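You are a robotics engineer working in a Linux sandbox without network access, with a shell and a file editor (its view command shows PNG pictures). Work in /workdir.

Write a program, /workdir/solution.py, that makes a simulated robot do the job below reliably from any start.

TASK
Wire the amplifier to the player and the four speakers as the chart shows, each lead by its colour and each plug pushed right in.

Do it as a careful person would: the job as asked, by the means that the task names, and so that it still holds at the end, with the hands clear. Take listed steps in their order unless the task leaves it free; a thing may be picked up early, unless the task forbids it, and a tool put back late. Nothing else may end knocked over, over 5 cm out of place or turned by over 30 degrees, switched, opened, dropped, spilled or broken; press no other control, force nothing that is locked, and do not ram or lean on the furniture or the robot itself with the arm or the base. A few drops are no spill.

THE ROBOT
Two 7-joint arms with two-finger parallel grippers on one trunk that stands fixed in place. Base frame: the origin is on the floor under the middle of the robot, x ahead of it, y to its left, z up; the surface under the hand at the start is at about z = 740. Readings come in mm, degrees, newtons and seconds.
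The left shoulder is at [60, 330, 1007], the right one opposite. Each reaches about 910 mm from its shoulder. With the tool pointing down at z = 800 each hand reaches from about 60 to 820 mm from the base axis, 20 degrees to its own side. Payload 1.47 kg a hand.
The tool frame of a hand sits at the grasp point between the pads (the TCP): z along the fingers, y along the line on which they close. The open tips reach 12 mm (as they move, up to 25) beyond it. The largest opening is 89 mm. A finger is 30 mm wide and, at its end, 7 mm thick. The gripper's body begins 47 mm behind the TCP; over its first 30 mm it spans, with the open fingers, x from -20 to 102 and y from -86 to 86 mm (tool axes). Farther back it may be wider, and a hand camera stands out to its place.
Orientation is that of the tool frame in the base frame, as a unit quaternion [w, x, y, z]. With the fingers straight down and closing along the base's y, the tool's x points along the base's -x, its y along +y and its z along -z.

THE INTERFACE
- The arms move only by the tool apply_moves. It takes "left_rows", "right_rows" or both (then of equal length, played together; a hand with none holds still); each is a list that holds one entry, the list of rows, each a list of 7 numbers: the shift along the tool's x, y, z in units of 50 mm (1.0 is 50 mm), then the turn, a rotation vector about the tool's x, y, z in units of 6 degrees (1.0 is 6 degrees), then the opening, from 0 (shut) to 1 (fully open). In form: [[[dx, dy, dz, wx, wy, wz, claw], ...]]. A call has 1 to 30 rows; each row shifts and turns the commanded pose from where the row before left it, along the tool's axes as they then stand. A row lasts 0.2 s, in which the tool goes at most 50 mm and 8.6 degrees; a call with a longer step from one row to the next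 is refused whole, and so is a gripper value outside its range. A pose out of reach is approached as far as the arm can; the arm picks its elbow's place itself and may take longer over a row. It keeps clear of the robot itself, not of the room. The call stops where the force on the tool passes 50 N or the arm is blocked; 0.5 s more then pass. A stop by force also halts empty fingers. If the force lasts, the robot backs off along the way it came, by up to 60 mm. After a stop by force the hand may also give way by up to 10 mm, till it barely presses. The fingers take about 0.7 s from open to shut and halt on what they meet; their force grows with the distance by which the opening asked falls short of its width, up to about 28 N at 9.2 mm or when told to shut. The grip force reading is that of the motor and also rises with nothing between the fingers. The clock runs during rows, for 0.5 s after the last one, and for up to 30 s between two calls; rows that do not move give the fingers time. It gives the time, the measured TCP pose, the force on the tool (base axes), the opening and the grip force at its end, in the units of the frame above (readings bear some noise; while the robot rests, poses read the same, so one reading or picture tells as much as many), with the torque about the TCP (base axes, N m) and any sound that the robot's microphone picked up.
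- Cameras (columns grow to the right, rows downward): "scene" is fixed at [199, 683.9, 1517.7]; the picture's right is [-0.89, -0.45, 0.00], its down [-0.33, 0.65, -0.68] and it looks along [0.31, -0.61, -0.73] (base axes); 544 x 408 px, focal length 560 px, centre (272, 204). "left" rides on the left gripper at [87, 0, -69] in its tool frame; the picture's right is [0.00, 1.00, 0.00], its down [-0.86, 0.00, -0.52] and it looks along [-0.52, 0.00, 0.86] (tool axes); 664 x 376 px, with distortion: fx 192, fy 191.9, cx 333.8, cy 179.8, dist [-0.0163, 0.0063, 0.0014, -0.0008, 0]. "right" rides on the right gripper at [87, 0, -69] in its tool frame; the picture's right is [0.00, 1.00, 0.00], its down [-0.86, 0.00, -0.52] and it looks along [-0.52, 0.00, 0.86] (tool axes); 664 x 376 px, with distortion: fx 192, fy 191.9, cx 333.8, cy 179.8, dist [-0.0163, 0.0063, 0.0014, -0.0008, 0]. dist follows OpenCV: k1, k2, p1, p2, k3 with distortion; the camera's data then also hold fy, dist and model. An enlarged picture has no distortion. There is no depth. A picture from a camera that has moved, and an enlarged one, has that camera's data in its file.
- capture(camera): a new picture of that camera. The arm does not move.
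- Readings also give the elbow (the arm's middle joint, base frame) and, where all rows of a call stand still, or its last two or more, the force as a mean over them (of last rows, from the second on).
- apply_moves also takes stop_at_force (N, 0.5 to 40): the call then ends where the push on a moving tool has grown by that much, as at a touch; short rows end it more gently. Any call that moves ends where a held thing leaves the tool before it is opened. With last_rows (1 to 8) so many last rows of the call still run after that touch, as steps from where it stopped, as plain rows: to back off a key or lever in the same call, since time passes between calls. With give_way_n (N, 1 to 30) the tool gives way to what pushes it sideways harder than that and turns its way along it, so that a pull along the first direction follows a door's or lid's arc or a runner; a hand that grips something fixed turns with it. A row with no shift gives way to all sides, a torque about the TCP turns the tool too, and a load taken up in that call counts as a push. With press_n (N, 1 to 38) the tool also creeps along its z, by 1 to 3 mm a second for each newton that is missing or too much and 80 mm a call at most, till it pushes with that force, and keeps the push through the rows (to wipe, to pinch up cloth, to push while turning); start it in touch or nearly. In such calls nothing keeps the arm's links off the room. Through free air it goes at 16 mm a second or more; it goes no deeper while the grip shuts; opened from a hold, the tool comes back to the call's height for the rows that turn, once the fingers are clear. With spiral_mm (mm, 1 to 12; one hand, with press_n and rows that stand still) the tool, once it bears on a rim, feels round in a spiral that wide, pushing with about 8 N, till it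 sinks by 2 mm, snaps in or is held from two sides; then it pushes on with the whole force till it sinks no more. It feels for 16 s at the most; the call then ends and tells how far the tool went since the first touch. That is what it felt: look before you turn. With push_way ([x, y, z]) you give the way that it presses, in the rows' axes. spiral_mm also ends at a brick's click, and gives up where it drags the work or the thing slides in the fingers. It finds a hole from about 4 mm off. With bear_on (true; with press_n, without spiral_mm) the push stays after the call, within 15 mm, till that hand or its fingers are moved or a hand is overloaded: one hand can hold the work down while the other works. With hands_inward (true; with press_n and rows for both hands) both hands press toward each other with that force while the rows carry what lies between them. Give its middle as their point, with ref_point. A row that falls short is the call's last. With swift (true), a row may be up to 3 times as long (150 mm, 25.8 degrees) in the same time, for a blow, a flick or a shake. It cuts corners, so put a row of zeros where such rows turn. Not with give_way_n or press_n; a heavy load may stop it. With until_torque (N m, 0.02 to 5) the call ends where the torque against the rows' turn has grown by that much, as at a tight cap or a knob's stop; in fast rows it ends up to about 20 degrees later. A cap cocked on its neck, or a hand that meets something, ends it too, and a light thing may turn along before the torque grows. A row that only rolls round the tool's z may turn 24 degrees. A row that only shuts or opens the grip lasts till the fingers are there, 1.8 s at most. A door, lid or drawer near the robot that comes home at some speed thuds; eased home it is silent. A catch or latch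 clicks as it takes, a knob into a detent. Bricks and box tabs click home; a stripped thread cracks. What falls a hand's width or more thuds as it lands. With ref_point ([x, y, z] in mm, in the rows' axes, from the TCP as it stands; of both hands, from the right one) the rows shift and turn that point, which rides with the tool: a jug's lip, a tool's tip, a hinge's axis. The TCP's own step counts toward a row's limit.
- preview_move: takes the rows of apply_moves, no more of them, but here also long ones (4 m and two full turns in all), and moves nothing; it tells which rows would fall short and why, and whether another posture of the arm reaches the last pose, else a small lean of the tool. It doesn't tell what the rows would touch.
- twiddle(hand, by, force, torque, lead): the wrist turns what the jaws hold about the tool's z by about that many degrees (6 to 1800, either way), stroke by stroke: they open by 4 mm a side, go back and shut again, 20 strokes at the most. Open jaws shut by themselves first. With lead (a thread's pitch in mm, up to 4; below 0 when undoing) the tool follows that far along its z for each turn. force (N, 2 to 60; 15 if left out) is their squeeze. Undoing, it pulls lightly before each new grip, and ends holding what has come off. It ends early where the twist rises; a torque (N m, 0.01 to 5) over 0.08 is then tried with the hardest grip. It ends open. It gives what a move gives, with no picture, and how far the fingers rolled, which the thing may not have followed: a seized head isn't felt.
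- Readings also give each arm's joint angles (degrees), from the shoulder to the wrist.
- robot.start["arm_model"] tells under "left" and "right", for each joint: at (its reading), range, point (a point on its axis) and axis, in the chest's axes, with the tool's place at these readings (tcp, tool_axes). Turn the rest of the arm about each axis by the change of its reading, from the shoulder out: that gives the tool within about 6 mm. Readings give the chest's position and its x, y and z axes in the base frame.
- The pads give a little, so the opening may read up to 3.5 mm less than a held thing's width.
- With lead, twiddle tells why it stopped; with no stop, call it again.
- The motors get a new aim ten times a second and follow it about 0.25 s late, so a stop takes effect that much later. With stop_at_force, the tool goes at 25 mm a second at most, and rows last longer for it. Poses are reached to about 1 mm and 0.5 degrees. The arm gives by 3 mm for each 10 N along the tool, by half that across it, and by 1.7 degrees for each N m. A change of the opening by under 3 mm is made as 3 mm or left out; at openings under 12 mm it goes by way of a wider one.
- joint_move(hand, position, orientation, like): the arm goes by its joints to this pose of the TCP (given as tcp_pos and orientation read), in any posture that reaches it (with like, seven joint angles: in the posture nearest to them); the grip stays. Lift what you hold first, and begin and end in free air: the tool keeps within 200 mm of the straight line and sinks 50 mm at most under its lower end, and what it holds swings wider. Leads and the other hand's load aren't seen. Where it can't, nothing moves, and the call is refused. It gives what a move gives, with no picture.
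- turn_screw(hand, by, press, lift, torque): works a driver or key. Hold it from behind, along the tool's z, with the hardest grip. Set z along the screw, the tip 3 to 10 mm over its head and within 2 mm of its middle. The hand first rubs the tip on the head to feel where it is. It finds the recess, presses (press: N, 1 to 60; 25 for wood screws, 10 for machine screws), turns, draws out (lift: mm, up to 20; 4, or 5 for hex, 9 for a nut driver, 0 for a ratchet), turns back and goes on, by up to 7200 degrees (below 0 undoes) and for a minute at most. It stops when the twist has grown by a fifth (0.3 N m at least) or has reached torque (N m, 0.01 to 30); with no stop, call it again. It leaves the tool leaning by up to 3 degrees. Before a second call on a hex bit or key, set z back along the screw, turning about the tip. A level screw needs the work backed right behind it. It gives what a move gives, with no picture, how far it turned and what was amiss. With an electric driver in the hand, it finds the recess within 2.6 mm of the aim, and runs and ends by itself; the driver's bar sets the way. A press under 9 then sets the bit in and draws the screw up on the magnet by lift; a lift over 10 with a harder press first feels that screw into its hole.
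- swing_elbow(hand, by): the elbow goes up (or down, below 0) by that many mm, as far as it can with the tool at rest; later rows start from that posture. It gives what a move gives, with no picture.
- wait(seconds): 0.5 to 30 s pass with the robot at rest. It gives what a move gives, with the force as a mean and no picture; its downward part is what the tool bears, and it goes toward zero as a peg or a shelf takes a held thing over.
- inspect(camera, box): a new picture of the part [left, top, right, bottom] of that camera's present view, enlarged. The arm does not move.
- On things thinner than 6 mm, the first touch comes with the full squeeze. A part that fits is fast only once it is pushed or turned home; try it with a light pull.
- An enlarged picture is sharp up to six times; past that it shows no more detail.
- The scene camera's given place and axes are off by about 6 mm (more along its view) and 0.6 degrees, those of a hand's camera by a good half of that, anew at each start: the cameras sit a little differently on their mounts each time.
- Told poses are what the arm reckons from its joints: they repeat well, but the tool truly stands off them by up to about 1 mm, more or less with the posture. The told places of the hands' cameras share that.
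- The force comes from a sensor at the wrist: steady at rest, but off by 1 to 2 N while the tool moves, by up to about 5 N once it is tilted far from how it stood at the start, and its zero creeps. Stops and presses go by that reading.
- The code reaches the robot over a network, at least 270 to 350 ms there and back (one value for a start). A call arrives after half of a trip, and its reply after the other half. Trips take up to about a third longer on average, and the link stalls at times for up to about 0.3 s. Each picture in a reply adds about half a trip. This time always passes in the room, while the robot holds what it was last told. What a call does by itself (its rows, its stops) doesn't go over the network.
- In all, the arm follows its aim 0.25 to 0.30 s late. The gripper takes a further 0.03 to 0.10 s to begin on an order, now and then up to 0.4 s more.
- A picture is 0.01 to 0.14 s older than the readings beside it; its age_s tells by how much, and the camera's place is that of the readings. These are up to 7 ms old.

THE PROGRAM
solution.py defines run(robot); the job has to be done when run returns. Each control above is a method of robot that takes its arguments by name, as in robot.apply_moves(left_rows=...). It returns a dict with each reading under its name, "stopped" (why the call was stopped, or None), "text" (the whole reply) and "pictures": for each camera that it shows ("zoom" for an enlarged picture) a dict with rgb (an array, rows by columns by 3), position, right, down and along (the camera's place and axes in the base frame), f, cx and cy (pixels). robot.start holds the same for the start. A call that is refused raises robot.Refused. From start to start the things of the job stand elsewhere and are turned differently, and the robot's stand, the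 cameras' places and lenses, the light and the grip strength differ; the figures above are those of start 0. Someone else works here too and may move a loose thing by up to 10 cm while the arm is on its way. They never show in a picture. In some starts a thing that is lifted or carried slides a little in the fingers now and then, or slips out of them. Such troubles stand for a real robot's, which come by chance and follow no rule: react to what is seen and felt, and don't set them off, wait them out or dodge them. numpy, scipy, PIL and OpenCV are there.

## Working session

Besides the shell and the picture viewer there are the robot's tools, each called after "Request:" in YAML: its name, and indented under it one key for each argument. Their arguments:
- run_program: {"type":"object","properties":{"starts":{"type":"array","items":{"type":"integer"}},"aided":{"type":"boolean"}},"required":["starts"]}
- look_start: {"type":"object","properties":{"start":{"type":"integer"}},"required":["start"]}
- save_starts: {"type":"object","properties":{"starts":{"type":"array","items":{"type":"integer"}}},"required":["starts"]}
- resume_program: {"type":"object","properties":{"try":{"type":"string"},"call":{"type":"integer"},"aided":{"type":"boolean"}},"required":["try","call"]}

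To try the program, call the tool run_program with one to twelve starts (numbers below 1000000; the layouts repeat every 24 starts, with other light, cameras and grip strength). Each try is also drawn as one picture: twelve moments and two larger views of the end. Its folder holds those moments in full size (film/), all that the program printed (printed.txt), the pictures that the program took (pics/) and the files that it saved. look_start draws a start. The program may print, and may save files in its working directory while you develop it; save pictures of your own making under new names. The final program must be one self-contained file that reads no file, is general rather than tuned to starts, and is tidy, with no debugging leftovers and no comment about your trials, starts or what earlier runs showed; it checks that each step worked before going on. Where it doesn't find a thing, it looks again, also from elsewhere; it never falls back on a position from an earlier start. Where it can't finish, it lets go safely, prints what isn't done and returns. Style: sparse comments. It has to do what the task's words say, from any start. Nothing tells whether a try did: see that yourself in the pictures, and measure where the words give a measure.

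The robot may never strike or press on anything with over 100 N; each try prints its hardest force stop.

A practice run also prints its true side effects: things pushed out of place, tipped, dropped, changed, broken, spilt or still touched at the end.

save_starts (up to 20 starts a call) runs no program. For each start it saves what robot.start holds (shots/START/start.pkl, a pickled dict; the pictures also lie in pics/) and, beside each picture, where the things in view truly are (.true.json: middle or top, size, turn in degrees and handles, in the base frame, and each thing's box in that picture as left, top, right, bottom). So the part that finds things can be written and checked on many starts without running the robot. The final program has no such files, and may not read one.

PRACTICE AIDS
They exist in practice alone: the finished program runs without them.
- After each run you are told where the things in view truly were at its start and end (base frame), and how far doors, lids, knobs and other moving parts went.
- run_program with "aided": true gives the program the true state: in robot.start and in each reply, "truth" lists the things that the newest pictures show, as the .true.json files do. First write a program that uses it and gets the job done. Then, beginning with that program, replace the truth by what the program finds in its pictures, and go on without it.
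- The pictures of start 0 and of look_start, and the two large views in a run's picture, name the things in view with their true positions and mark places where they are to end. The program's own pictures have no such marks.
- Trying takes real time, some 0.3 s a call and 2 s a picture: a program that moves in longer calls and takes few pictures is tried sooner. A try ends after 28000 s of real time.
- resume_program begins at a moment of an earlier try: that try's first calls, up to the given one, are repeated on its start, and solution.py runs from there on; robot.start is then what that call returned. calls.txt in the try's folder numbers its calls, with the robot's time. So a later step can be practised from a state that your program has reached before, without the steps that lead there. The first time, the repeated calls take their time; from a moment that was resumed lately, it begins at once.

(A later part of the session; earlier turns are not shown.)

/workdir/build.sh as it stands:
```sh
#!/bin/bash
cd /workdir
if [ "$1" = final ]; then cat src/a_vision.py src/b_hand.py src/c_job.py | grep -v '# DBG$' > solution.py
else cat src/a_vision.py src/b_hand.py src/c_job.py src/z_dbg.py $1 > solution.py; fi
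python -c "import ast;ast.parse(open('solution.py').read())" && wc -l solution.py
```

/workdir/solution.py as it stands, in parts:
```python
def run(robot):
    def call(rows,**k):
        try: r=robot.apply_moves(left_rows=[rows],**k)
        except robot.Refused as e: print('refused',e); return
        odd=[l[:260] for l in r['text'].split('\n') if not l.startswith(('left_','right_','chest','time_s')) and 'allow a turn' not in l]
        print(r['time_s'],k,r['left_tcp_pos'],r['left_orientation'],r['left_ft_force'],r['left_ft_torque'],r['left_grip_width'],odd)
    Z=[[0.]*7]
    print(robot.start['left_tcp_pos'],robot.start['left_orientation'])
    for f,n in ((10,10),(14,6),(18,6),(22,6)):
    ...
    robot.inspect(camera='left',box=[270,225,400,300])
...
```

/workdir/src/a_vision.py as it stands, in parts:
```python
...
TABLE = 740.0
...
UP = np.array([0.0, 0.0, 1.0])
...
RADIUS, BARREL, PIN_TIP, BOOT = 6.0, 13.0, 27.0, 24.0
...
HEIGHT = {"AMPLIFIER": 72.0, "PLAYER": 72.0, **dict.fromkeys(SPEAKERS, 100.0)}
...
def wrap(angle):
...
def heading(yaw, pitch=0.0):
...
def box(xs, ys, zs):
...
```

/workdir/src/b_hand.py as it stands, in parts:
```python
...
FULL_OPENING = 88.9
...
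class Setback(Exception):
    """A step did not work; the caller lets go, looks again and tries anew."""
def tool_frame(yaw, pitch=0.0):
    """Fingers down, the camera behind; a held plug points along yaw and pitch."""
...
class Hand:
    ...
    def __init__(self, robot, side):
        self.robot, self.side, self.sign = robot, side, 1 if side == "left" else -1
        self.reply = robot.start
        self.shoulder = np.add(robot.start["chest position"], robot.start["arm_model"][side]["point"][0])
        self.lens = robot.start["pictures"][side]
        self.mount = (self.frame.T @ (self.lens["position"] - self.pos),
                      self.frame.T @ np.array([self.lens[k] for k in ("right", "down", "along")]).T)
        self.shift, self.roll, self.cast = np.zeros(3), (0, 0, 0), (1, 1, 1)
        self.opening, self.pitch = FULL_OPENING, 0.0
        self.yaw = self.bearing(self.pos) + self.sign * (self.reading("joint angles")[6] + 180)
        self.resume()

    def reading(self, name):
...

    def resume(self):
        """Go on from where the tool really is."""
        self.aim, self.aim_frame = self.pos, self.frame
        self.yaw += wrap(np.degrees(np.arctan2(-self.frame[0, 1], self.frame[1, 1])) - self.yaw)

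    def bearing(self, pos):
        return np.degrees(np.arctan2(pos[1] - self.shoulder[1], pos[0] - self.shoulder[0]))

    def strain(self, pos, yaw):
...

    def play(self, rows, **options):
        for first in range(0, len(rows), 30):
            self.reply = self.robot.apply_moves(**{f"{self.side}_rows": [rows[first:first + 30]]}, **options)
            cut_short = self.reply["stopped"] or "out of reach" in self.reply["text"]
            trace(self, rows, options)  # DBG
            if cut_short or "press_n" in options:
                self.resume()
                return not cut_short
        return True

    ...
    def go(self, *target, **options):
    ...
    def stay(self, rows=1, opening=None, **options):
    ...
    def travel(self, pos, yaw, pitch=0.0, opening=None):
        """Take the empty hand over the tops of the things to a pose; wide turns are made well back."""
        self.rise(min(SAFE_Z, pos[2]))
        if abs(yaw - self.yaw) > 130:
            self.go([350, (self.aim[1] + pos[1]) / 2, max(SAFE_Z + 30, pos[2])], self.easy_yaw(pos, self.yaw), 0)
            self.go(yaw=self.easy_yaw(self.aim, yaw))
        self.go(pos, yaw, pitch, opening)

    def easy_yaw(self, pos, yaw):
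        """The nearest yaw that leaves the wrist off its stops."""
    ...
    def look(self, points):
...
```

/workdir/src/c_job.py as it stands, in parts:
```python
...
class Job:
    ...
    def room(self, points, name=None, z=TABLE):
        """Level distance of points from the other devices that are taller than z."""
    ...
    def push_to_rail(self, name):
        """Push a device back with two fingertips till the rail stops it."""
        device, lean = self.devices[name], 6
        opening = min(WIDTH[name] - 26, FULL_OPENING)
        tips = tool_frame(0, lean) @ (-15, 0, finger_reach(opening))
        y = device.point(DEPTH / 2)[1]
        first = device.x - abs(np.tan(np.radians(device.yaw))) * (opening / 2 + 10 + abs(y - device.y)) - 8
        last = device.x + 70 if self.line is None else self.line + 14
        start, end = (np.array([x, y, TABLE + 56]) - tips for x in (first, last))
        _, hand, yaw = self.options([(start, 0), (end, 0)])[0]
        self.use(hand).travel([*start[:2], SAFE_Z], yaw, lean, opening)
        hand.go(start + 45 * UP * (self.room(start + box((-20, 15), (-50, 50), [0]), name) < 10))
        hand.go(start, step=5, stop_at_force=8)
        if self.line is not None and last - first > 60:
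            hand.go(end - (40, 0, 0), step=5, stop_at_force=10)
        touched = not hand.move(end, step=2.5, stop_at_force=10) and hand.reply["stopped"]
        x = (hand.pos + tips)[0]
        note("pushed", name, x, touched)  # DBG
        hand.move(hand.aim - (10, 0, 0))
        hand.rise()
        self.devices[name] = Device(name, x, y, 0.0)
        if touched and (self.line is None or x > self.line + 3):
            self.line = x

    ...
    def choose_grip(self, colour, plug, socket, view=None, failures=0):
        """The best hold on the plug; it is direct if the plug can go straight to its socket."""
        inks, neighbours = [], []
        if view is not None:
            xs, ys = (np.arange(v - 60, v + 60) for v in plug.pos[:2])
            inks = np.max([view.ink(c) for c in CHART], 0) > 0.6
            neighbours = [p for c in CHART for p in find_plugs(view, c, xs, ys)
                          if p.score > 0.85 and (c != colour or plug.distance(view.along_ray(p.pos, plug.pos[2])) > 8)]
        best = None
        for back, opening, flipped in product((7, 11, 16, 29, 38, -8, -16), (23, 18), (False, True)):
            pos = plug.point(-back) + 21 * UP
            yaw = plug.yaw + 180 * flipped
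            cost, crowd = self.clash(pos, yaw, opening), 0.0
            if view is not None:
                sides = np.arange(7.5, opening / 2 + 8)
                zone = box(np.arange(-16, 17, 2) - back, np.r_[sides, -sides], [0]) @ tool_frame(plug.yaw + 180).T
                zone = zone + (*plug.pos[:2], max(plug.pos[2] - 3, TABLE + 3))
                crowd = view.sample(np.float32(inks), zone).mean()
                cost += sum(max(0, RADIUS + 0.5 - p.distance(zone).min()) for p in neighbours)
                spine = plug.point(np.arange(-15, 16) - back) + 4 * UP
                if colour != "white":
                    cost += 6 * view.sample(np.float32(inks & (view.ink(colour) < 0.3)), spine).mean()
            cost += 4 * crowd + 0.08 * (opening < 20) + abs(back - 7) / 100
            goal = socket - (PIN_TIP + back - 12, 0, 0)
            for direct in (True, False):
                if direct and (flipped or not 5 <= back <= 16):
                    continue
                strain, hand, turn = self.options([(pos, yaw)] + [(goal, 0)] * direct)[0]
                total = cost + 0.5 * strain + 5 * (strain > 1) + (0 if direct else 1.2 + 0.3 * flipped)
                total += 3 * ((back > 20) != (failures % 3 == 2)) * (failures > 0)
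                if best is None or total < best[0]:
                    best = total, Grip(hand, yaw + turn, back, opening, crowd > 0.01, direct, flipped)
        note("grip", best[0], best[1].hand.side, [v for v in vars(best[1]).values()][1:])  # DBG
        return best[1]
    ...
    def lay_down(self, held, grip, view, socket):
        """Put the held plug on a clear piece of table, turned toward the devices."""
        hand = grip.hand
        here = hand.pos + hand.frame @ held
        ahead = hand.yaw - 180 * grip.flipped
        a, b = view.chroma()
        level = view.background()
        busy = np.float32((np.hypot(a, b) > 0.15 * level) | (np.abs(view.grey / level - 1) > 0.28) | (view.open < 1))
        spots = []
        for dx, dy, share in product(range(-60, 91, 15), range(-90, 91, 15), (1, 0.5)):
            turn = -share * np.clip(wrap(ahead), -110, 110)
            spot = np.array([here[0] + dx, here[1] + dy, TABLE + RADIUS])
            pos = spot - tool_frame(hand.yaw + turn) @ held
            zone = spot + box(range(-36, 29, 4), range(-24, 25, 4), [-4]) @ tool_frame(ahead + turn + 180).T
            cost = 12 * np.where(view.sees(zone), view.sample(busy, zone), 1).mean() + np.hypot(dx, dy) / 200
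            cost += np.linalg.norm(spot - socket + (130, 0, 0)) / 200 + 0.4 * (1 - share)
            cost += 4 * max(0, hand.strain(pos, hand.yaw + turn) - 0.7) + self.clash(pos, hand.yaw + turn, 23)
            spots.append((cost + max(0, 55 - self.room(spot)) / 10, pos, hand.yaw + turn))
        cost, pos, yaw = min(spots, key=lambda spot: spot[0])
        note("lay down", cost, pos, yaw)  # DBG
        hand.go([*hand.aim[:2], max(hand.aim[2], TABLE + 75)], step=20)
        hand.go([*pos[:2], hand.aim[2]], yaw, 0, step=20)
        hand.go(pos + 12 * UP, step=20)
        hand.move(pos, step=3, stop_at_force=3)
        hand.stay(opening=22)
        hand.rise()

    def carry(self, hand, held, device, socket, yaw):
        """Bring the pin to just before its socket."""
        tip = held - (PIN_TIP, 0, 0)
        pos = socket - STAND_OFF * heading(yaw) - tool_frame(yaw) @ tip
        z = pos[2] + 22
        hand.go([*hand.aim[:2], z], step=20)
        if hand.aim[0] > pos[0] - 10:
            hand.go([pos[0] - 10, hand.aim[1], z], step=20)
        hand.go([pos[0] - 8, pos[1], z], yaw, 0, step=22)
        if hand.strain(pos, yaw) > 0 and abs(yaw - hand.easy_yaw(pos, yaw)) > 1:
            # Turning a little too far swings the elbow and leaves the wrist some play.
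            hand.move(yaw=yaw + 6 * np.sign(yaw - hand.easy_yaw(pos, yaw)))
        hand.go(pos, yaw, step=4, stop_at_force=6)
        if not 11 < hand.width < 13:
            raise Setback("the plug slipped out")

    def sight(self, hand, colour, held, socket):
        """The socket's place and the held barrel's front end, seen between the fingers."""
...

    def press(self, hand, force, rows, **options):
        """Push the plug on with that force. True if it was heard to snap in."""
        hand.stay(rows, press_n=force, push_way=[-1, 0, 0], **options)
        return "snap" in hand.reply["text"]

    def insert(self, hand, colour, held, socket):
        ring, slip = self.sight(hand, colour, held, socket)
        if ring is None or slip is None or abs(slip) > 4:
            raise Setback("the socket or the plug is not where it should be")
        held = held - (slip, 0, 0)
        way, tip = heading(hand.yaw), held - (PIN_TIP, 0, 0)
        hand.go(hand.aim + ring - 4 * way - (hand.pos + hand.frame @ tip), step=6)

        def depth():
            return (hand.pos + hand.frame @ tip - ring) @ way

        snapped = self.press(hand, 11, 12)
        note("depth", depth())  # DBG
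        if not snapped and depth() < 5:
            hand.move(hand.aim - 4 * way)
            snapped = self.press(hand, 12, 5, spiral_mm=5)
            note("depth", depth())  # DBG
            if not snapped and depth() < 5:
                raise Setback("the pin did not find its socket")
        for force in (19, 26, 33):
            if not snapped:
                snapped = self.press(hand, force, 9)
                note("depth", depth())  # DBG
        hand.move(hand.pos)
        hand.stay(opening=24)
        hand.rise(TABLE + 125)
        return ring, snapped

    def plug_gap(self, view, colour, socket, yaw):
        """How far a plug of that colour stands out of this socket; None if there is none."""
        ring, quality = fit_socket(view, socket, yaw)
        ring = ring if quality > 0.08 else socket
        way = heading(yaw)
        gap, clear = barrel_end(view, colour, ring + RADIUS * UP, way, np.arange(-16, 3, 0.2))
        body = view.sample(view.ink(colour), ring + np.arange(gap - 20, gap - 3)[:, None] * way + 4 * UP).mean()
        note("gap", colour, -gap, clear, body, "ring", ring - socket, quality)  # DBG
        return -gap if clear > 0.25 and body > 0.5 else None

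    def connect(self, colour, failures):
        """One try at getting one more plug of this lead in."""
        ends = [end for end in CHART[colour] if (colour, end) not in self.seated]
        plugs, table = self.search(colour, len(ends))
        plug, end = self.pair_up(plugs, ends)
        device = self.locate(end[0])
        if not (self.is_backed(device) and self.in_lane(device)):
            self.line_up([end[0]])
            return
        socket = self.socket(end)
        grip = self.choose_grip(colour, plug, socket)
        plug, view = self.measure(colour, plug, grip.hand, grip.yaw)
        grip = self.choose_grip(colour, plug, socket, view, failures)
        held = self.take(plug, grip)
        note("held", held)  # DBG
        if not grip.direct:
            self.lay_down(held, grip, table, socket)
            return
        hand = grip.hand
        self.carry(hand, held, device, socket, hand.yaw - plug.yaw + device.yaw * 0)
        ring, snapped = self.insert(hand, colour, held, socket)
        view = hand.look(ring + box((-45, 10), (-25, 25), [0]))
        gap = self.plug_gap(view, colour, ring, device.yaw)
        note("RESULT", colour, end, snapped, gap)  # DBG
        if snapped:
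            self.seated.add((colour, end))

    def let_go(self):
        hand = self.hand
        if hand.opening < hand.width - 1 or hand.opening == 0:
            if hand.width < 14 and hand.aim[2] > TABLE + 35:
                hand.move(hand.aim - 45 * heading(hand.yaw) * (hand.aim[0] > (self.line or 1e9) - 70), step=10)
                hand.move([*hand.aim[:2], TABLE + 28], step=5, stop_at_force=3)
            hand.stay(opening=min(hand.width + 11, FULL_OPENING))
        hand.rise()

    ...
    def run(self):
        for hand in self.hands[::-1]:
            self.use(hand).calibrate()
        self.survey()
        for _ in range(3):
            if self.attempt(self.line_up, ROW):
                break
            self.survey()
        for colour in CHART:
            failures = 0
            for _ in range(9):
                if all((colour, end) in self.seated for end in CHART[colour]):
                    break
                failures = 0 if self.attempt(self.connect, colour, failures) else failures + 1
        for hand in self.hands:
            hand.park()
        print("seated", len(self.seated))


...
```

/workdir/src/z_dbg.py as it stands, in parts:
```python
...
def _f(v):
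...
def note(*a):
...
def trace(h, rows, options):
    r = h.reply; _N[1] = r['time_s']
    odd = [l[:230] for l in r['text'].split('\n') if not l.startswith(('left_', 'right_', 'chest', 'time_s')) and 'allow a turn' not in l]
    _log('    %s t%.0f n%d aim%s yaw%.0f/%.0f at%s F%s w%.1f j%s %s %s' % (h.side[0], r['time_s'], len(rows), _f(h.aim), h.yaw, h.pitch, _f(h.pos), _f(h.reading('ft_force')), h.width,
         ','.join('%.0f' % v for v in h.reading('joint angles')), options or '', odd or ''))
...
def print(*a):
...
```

```bash
cd /workdir; cat > tmp/rep.py <<'E'
def rep(path,*pairs):
    s=open(path).read()
    for a,b in zip(pairs[::2],pairs[1::2]):
        if isinstance(a,tuple):
            i=s.index(a[0]); j=s.index(a[1],i) if a[1] else len(s); s=s[:i]+b+s[j:]
        else:
            assert s.count(a)==1,(s.count(a),a); s=s.replace(a,b)
    open(path,'w').write(s)
E
python - <<'E'
import sys; sys.path.insert(0,'tmp')
from rep import rep
rep('src/b_hand.py',
('    def play(','    def go('),'''    def settle(self):
        """Rows are steps from the last aim, which is not told: keep its estimate near the readings."""
        miss = self.pos - self.aim
        turn = Rotation.from_matrix(self.aim_frame.T @ self.frame).as_rotvec()
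        self.aim = self.aim + miss * (1.0 if np.linalg.norm(miss) > 2 else 0.4)
        share = 1.0 if np.degrees(np.linalg.norm(turn)) > 1 else 0.3
        self.aim_frame = self.aim_frame @ Rotation.from_rotvec(share * turn).as_matrix()

    def play(self, rows, **options):
        """Run rows; False if they were cut short."""
        for first in range(0, len(rows), 30):
            self.reply = self.robot.apply_moves(**{f"{self.side}_rows": [rows[first:first + 30]]}, **options)
            cut_short = bool(self.reply["stopped"]) or "out of reach" in self.reply["text"]
            trace(self, rows, options)  # DBG
            if cut_short or "press_n" in options:
                self.resume()
                return not cut_short
        if np.any(np.array(rows)[:, :6]) and np.linalg.norm(self.reading("ft_force")) < 3:
            self.settle()
        return True

    def move(self, pos=None, yaw=None, pitch=None, opening=None, step=45.0, **options):
        """Go in a straight line, step mm a row. False if the move was cut short."""
        pos = self.aim if pos is None else np.array(pos, float)
        angles = np.array([self.yaw if yaw is None else yaw, self.pitch if pitch is None else pitch])
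        self.opening = self.opening if opening is None else opening
        turn = angles - (self.yaw, self.pitch)
        count = int(max(1, np.ceil(np.linalg.norm(pos - self.aim) / step), np.ceil(np.hypot(*turn) / 7)))
        rows, shift, frame = [], (pos - self.aim) / count, self.aim_frame
        for i in range(count - 1, -1, -1):
            ahead = tool_frame(*(angles - turn * i / count))
            spin = Rotation.from_matrix(frame.T @ ahead).as_rotvec(degrees=True)
            rows.append(np.r_[frame.T @ shift / 50, spin / 6, self.opening / FULL_OPENING].tolist())
            frame = ahead
        self.aim, self.aim_frame, (self.yaw, self.pitch) = pos, frame, angles
        return self.play(rows, **options)

    def spin(self, yaw):
        """Turn on the spot, with the fingers straight down."""
        turn = yaw - self.yaw
        count = int(abs(turn) // 22) + 1
        self.yaw, self.aim_frame = yaw, self.aim_frame @ Rotation.from_euler("z", -turn, degrees=True).as_matrix()
        self.play([[0.0] * 5 + [-turn / count / 6, self.opening / FULL_OPENING]] * count)

''',
'            self.go(yaw=self.easy_yaw(self.aim, yaw))','            self.spin(self.easy_yaw(self.aim, yaw))',
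('    def resume(self)','    def bearing'),'''    def resume(self):
        """Go on from where the tool really is."""
        self.aim, self.aim_frame = self.pos, self.frame
        rough = self.bearing(self.pos) + self.sign * (self.reading("joint angles")[6] + 180)
        self.yaw = rough + wrap(np.degrees(np.arctan2(-self.frame[0, 1], self.frame[1, 1])) - rough)
        self.pitch = np.degrees(np.arcsin(-self.frame[2, 0]))

''',
'''        self.opening, self.pitch = FULL_OPENING, 0.0
        self.yaw = self.bearing(self.pos) + self.sign * (self.reading("joint angles")[6] + 180)
''','''        self.opening = FULL_OPENING
''')
rep('src/c_job.py',
'''        hand.go(start + 45 * UP * (self.room(start + box((-20, 15), (-50, 50), [0]), name) < 10))
        hand.go(start, step=5, stop_at_force=8)
''','''        hand.go(start + (max(HEIGHT[name], 72) - 50) * UP)
        hand.go(start, step=5, stop_at_force=8)
''',
'product((7, 11, 16, 29, 38, -8, -16)','product((12, 8, 16, 29, 38, 3, -8, -16)',
'abs(back - 7) / 100','abs(back - 12) / 60',
'not 5 <= back <= 16','not 8 <= back <= 16',
('    def press(','    def plug_gap'),'''    def press(self, hand, force, rows, **options):
        """Push the plug on with that force. True if it was heard to snap in."""
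        hand.stay(rows, press_n=force, push_way=[-1, 0, 0], **options)
        return "snap" in hand.reply["text"]

    def release(self, hand):
        self.press(hand, 1, 6, give_way_n=1)
        hand.stay(opening=24)
        hand.move(hand.aim + (-4, 0, 0) + (TABLE + 125 - hand.aim[2]) * UP)

    def insert(self, hand, colour, held, socket):
        """Line the pin up by sight and push it in. Gives the socket's place and whether it snapped."""
        ring, slip = self.sight(hand, colour, held, socket)
        if ring is None or slip is None or abs(slip) > 4:
            raise Setback("the socket or the plug is not where it should be")
        way, tip = heading(hand.yaw), held - (PIN_TIP + slip, 0, 0)
        hand.go(hand.aim + ring - 4 * way - (hand.pos + hand.frame @ tip), step=6)

        def depth():
            return (hand.pos + hand.frame @ tip - ring) @ way

        snapped = self.press(hand, 10, 10)
        note("depth", depth())  # DBG
        if not snapped and depth() < 4.5:
            hand.move(hand.aim - 8 * way)
            snapped = self.press(hand, 12, 5, spiral_mm=5)
            note("depth", depth())  # DBG
            if not snapped and depth() < 4.5:
                hand.move(hand.aim - 18 * way)
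                raise Setback("the pin did not find its socket")
        for force in (20, 26):
            if not snapped:
                snapped = self.press(hand, force, 9, give_way_n=1.5)
                note("depth", depth())  # DBG
        self.release(hand)
        return ring, snapped

    def push_home(self, hand, ring, gap):
        """Push a plug that is part way in by its shoulder, where the fingers cannot slide."""
        pos = ring - (gap + 2 * BARREL + 18) * heading(hand.yaw) + 21 * UP
        hand.go([*pos[:2], hand.aim[2]], pitch=0, opening=22)
        hand.go(pos + 14 * UP, step=20)
        hand.go(pos, step=3, stop_at_force=5)
        hand.stay(opening=0)
        snapped = False
        for force in (18, 28, 37):
            if not snapped and 2 < hand.width < 13:
                snapped = self.press(hand, force, 9, give_way_n=1.5)
        self.release(hand)
        return snapped

''',
('        if not grip.direct:\n','    def let_go'),'''        hand = grip.hand
        if not grip.direct:
            self.lay_down(held, grip, table, socket)
            return
        try:
            self.carry(hand, held, socket, 360 * round((grip.yaw - plug.yaw) / 360) + device.yaw)
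            ring, snapped = self.insert(hand, colour, held, socket)
        except Setback:
            if hand.width > 3:
                self.lay_down(held, grip, table, socket)
            raise
        for _ in range(3):
            gap = self.plug_gap(hand.look(ring + box((-45, 10), (-25, 25), [0])), colour, ring, device.yaw)
            note("RESULT", colour, end, snapped, gap)  # DBG
            if gap is None:
                raise Setback(f"the {colour} plug did not stay in")
            if gap < (2.0 if snapped else 1.0):
                break
            snapped = self.push_home(hand, ring, gap)
        self.seated.add((colour, end))

''',
'def carry(self, hand, held, device, socket, yaw)','def carry(self, hand, held, socket, yaw)')
rep('src/z_dbg.py',"and 'allow a turn' not in l]","and 'allow a turn' not in l and 'stops so far' not in l]","l[:230]","l[:150]"," F%s w"," F%s T%s w","_f(h.reading('ft_force')), h.width","_f(h.reading('ft_force')), _f(h.reading('ft_torque')), h.width")
rep('src/c_job.py','''        print("seated", len(self.seated))''','''        print("seated", len(self.seated))
        note("real", _time.time() - _T0)  # DBG''')
E
./build.sh
```

```text
1105 solution.py
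```

Request:
run_program:
  starts: [0,1,4,10]

```text
start 0: the program ran to its end; ended at 905 s after 489 calls; force stops 0; side effects: none; picture: runs/015_start0/film.png
truly, at the start (base frame, mm): white audio lead middle [344.0, 271.0, 743.0]; white jack plug middle [361.0, 181.0, 746.0], turned 170.0 degrees; white jack plug middle [320.0, 167.0, 746.0], turned -2.0 degrees; red audio lead middle [380.0, -115.0, 743.0]; red jack plug middle [420.0, -23.0, 746.0], turned -14.0 degrees; red jack plug middle [385.0, -15.0, 746.0], turned 167.0 degrees; green audio lead middle [307.0, 281.0, 744.0]; green jack plug middle [279.0, 187.0, 746.0], turned 154.0 degrees; green jack plug middle [247.0, 203.0, 746.0], turned 152.0 degrees; blue audio lead middle [388.0, 181.0, 743.0]; blue jack plug middle [387.0, 84.0, 746.0], turned 171.0 degrees; blue jack plug middle [351.0, 89.0, 746.0], turned -9.0 degrees; yellow audio lead middle [261.0, 5.0, 744.0]; yellow jack plug middle [273.0, 114.0, 746.0], turned -177.0 degrees; yellow jack plug middle [237.0, 114.0, 746.0], turned -1.0 degrees; purple audio lead middle [292.0, -102.0, 742.0]
truly, at the end (base frame, mm): white audio lead middle [396.0, 57.0, 766.0]; white jack plug middle [474.0, 157.0, 785.0], turned 95.0 degrees; white jack plug middle [474.0, -44.0, 785.0], turned -91.0 degrees; red audio lead middle [395.0, 12.0, 765.0]; red jack plug middle [474.0, -88.0, 785.0], turned -57.0 degrees; red jack plug middle [474.0, 115.0, 785.0], turned -89.0 degrees; green audio lead middle [392.0, 338.0, 782.0]; green jack plug middle [474.0, 431.0, 785.0], turned 98.0 degrees; green jack plug middle [474.0, 241.0, 785.0], turned -91.0 degrees; blue audio lead middle [388.0, 273.0, 770.0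]; blue jack plug middle [474.0, 322.0, 785.0], turned -90.0 degrees; blue jack plug middle [474.0, 199.0, 785.0], turned -90.0 degrees; yellow audio lead middle [388.0, -55.0, 763.0]; yellow jack plug middle [474.0, -180.0, 785.0], turned -51.0 degrees; yellow jack plug middle [474.0, 73.0, 785.0], turned -89.0 degrees; purple audio lead middle [389.0, -126.0, 765.0]
Setback: the left hand was held up
Setback: the left hand was held up
seated 12

start 1: the program ran to its end; ended at 1148 s after 629 calls; force stops 0; side effects: none; picture: runs/015_start1/film.png
truly, at the start (base frame, mm): white audio lead middle [308.0, 300.0, 744.0]; white jack plug middle [351.0, 212.0, 746.0], turned 16.0 degrees; white jack plug middle [325.0, 201.0, 746.0], turned -4.0 degrees; red audio lead middle [423.0, -34.0, 743.0]; red jack plug middle [437.0, 65.0, 746.0], turned 2.0 degrees; red jack plug middle [401.0, 64.0, 746.0], turned -177.0 degrees; green audio lead middle [309.0, 220.0, 743.0]; green jack plug middle [340.0, 128.0, 746.0], turned 6.0 degrees; green jack plug middle [305.0, 121.0, 746.0], turned 11.0 degrees; blue audio lead middle [430.0, 242.0, 743.0]; blue jack plug middle [434.0, 144.0, 746.0], turned 173.0 degrees; blue jack plug middle [399.0, 149.0, 746.0], turned 173.0 degrees; yellow audio lead middle [304.0, -76.0, 745.0]; yellow jack plug middle [359.0, 27.0, 746.0], turned 159.0 degrees; yellow jack plug middle [328.0, 28.0, 746.0], turned 159.0 degrees; purple audio lead middle [266.0, -16.0, 742.0]
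truly, at the end (base frame, mm): white audio lead middle [393.0, 62.0, 766.0]; white jack plug middle [474.0, 153.0, 785.0], turned 92.0 degrees; white jack plug middle [472.0, -37.0, 785.0], turned -98.0 degrees; red audio lead middle [423.0, -34.0, 743.0]; red jack plug middle [437.0, 65.0, 746.0], turned 2.0 degrees; red jack plug middle [401.0, 64.0, 746.0], turned -177.0 degrees; green audio lead middle [394.0, 334.0, 766.0]; green jack plug middle [474.0, 427.0, 785.0], turned 94.0 degrees; green jack plug middle [474.0, 237.0, 785.0], turned -91.0 degrees; blue audio lead middle [430.0, 242.0, 743.0]; blue jack plug middle [434.0, 144.0, 746.0], turned 173.0 degrees; blue jack plug middle [399.0, 149.0, 746.0], turned 173.0 degrees; yellow audio lead middle [387.0, -53.0, 764.0]; yellow jack plug middle [474.0, -174.0, 785.0], turned 87.0 degrees; yellow jack plug middle [474.0, 69.0, 785.0], turned -89.0 degrees; purple audio lead middle [387.0, -126.0, 765.0]
Setback: a finger landed on something
Setback: a finger landed on something
Setback: a finger landed on something
Setback: a finger landed on something
Setback: a finger landed on something
Setback: a finger landed on something
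Setback: a finger landed on something
Setback: a finger landed on something
Setback: a finger landed on something
Setback: a finger landed on something
Setback: a finger landed on something
Setback: a finger landed on something
Setback: a finger landed on something
Setback: a finger landed on something
Setback: a finger landed on something
Setback: a finger landed on something
Setback: a finger landed on something
Setback: a finger landed on something
Setback: a finger landed on something
Setback: a finger landed on something
Setback: a finger landed on something
Setback: a finger landed on something
Setback: the fingers closed to 10.8 mm
seated 8

start 4: the program ran to its end; ended at 1148 s after 635 calls; force stops 3, the hardest at 104 N; side effects: none; picture: runs/015_start4/film.png
truly, at the start (base frame, mm): white audio lead middle [458.0, 347.0, 743.0]; white jack plug middle [443.0, 247.0, 746.0], turned 146.0 degrees; white jack plug middle [413.0, 267.0, 746.0], turned 147.0 degrees; red audio lead middle [487.0, -136.0, 743.0]; red jack plug middle [519.0, -41.0, 746.0], turned -9.0 degrees; red jack plug middle [484.0, -36.0, 746.0], turned 172.0 degrees; green audio lead middle [393.0, 297.0, 743.0]; green jack plug middle [382.0, 198.0, 746.0], turned 161.0 degrees; green jack plug middle [348.0, 210.0, 746.0], turned 160.0 degrees; blue audio lead middle [525.0, 179.0, 743.0]; blue jack plug middle [522.0, 80.0, 746.0], turned 169.0 degrees; blue jack plug middle [487.0, 88.0, 746.0], turned 169.0 degrees; yellow audio lead middle [391.0, 7.0, 742.0]; yellow jack plug middle [421.0, 115.0, 746.0], turned -7.0 degrees; yellow jack plug middle [386.0, 119.0, 746.0], turned 174.0 degrees; purple audio lead middle [417.0, -89.0, 743.0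]
truly, at the end (base frame, mm): white audio lead middle [387.0, 163.0, 756.0]; white jack plug middle [394.0, 220.0, 748.0], turned 57.0 degrees; white jack plug middle [419.0, 253.0, 748.0], turned -29.0 degrees; red audio lead middle [474.0, -15.0, 765.0]; red jack plug middle [574.0, -86.0, 785.0], turned -74.0 degrees; red jack plug middle [540.0, 91.0, 785.0], turned -67.0 degrees; green audio lead middle [390.0, 295.0, 743.0]; green jack plug middle [371.0, 197.0, 746.0], turned 162.0 degrees; green jack plug middle [348.0, 209.0, 746.0], turned 160.0 degrees; blue audio lead middle [402.0, 164.0, 761.0]; blue jack plug middle [447.0, 236.0, 785.0], turned -49.0 degrees; blue jack plug middle [509.0, 169.0, 785.0], turned -75.0 degrees; yellow audio lead middle [391.0, 7.0, 742.0]; yellow jack plug middle [421.0, 115.0, 746.0], turned -7.0 degrees; yellow jack plug middle [386.0, 119.0, 746.0], turned 173.0 degrees; purple audio lead middle [420.0, -182.0, 755.0]
Setback: a finger landed on something
Setback: a finger landed on something
Setback: a finger landed on something
Setback: a finger landed on something
Setback: the fingers closed to 10.3 mm
Setback: a finger landed on something
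Setback: a finger landed on something
Setback: a finger landed on something
Setback: the white plug is not where it was
Setback: a finger landed on something
Setback: the white plug is not where it was
Setback: the left hand was held up
Setback: the left hand was held up
Setback: the left hand was held up
Setback: the left hand was held up
Setback: the left hand was held up
Setback: the left hand was held up
Setback: the left hand was held up
Setback: the left hand was held up
Setback: the left hand was held up
Setback: the left hand was held up
Setback: the left hand was held up
Setback: the left hand was held up
Setback: a finger landed on something
Setback: a finger landed on something
Setback: a finger landed on something
Setback: a finger landed on something
Setback: a finger landed on something
Setback: the fingers closed to 1.2 mm
Setback: a finger landed on something
Setback: a finger landed on something
Setback: the right hand was held up
Setback: the right hand was held up
Setback: the right hand was held up
Setback: the right hand was held up
Setback: the right hand was held up
Setback: the right hand was held up
Setback: the right hand was held up
Setback: the right hand was held up
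seated 5

start 10: the program ran to its end; ended at 1643 s after 912 calls; force stops 0; side effects: none; picture: runs/015_start10/film.png
truly, at the start (base frame, mm): white audio lead middle [310.0, 296.0, 743.0]; white jack plug middle [348.0, 204.0, 746.0], turned -168.0 degrees; white jack plug middle [313.0, 196.0, 746.0], turned -168.0 degrees; red audio lead middle [388.0, -53.0, 744.0]; red jack plug middle [424.0, 41.0, 746.0], turned 171.0 degrees; red jack plug middle [388.0, 47.0, 746.0], turned 168.0 degrees; green audio lead middle [237.0, 230.0, 743.0]; green jack plug middle [267.0, 135.0, 746.0], turned -173.0 degrees; green jack plug middle [231.0, 131.0, 746.0], turned -173.0 degrees; blue audio lead middle [426.0, 251.0, 743.0]; blue jack plug middle [435.0, 153.0, 746.0], turned 176.0 degrees; blue jack plug middle [399.0, 156.0, 746.0], turned 177.0 degrees; yellow audio lead middle [360.0, 10.0, 742.0]; yellow jack plug middle [364.0, 123.0, 746.0], turned 7.0 degrees; yellow jack plug middle [328.0, 118.0, 746.0], turned -172.0 degrees; purple audio lead middle [281.0, -90.0, 742.0]
truly, at the end (base frame, mm): white audio lead middle [396.0, 57.0, 768.0]; white jack plug middle [474.0, 165.0, 785.0], turned -94.0 degrees; white jack plug middle [473.0, -45.0, 785.0], turned -91.0 degrees; red audio lead middle [386.0, -53.0, 743.0]; red jack plug middle [418.0, 45.0, 746.0], turned 169.0 degrees; red jack plug middle [386.0, 44.0, 746.0], turned -13.0 degrees; green audio lead middle [333.0, 402.0, 743.0]; green jack plug middle [448.0, 371.0, 746.0], turned -119.0 degrees; green jack plug middle [316.0, 285.0, 746.0], turned 9.0 degrees; blue audio lead middle [426.0, 251.0, 743.0]; blue jack plug middle [435.0, 153.0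, 746.0], turned 176.0 degrees; blue jack plug middle [399.0, 156.0, 746.0], turned 177.0 degrees; yellow audio lead middle [339.0, -102.0, 752.0]; yellow jack plug middle [474.0, -179.0, 785.0], turned 89.0 degrees; yellow jack plug middle [327.0, 65.0, 746.0], turned -3.0 degrees; purple audio lead middle [388.0, -122.0, 768.0]
Setback: a finger landed on something
Setback: a finger landed on something
Setback: a finger landed on something
Setback: a finger landed on something
Setback: a finger landed on something
Setback: a finger landed on something
Setback: a finger landed on something
Setback: a finger landed on something
Setback: a finger landed on something
Setback: the fingers closed to 0.0 mm
Setback: the fingers closed to 9.6 mm
Setback: the fingers closed to 0.0 mm
Setback: the fingers closed to 0.0 mm
Setback: the fingers closed to 0.0 mm
Setback: the fingers closed to 0.0 mm
Setback: the fingers closed to 8.3 mm
Setback: the fingers closed to 8.3 mm
Setback: the fingers closed to 0.0 mm
Setback: the fingers closed to 8.0 mm
Setback: the fingers closed to 0.0 mm
Setback: the fingers closed to 0.0 mm
Setback: the fingers closed to 8.3 mm
Setback: the fingers closed to 0.0 mm
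Setback: the fingers closed to 0.0 mm
Setback: the fingers closed to 0.0 mm
Setback: the fingers closed to 0.0 mm
Setback: the pin did not find its socket
Setback: the fingers closed to 10.9 mm
Setback: the fingers closed to 9.0 mm
Setback: the fingers closed to 0.0 mm
Setback: the fingers closed to 9.9 mm
Setback: the fingers closed to 8.3 mm
Setback: the fingers closed to 0.0 mm
Setback: the fingers closed to 0.0 mm
Setback: the left hand was held up
Setback: the purple plug is not where it was
Setback: the purple plug is not where it was
Setback: the purple plug is not where it was
Setback: the purple plug is not where it was
Setback: the purple plug is not where it was
Setback: the purple plug is not where it was
seated 4
```

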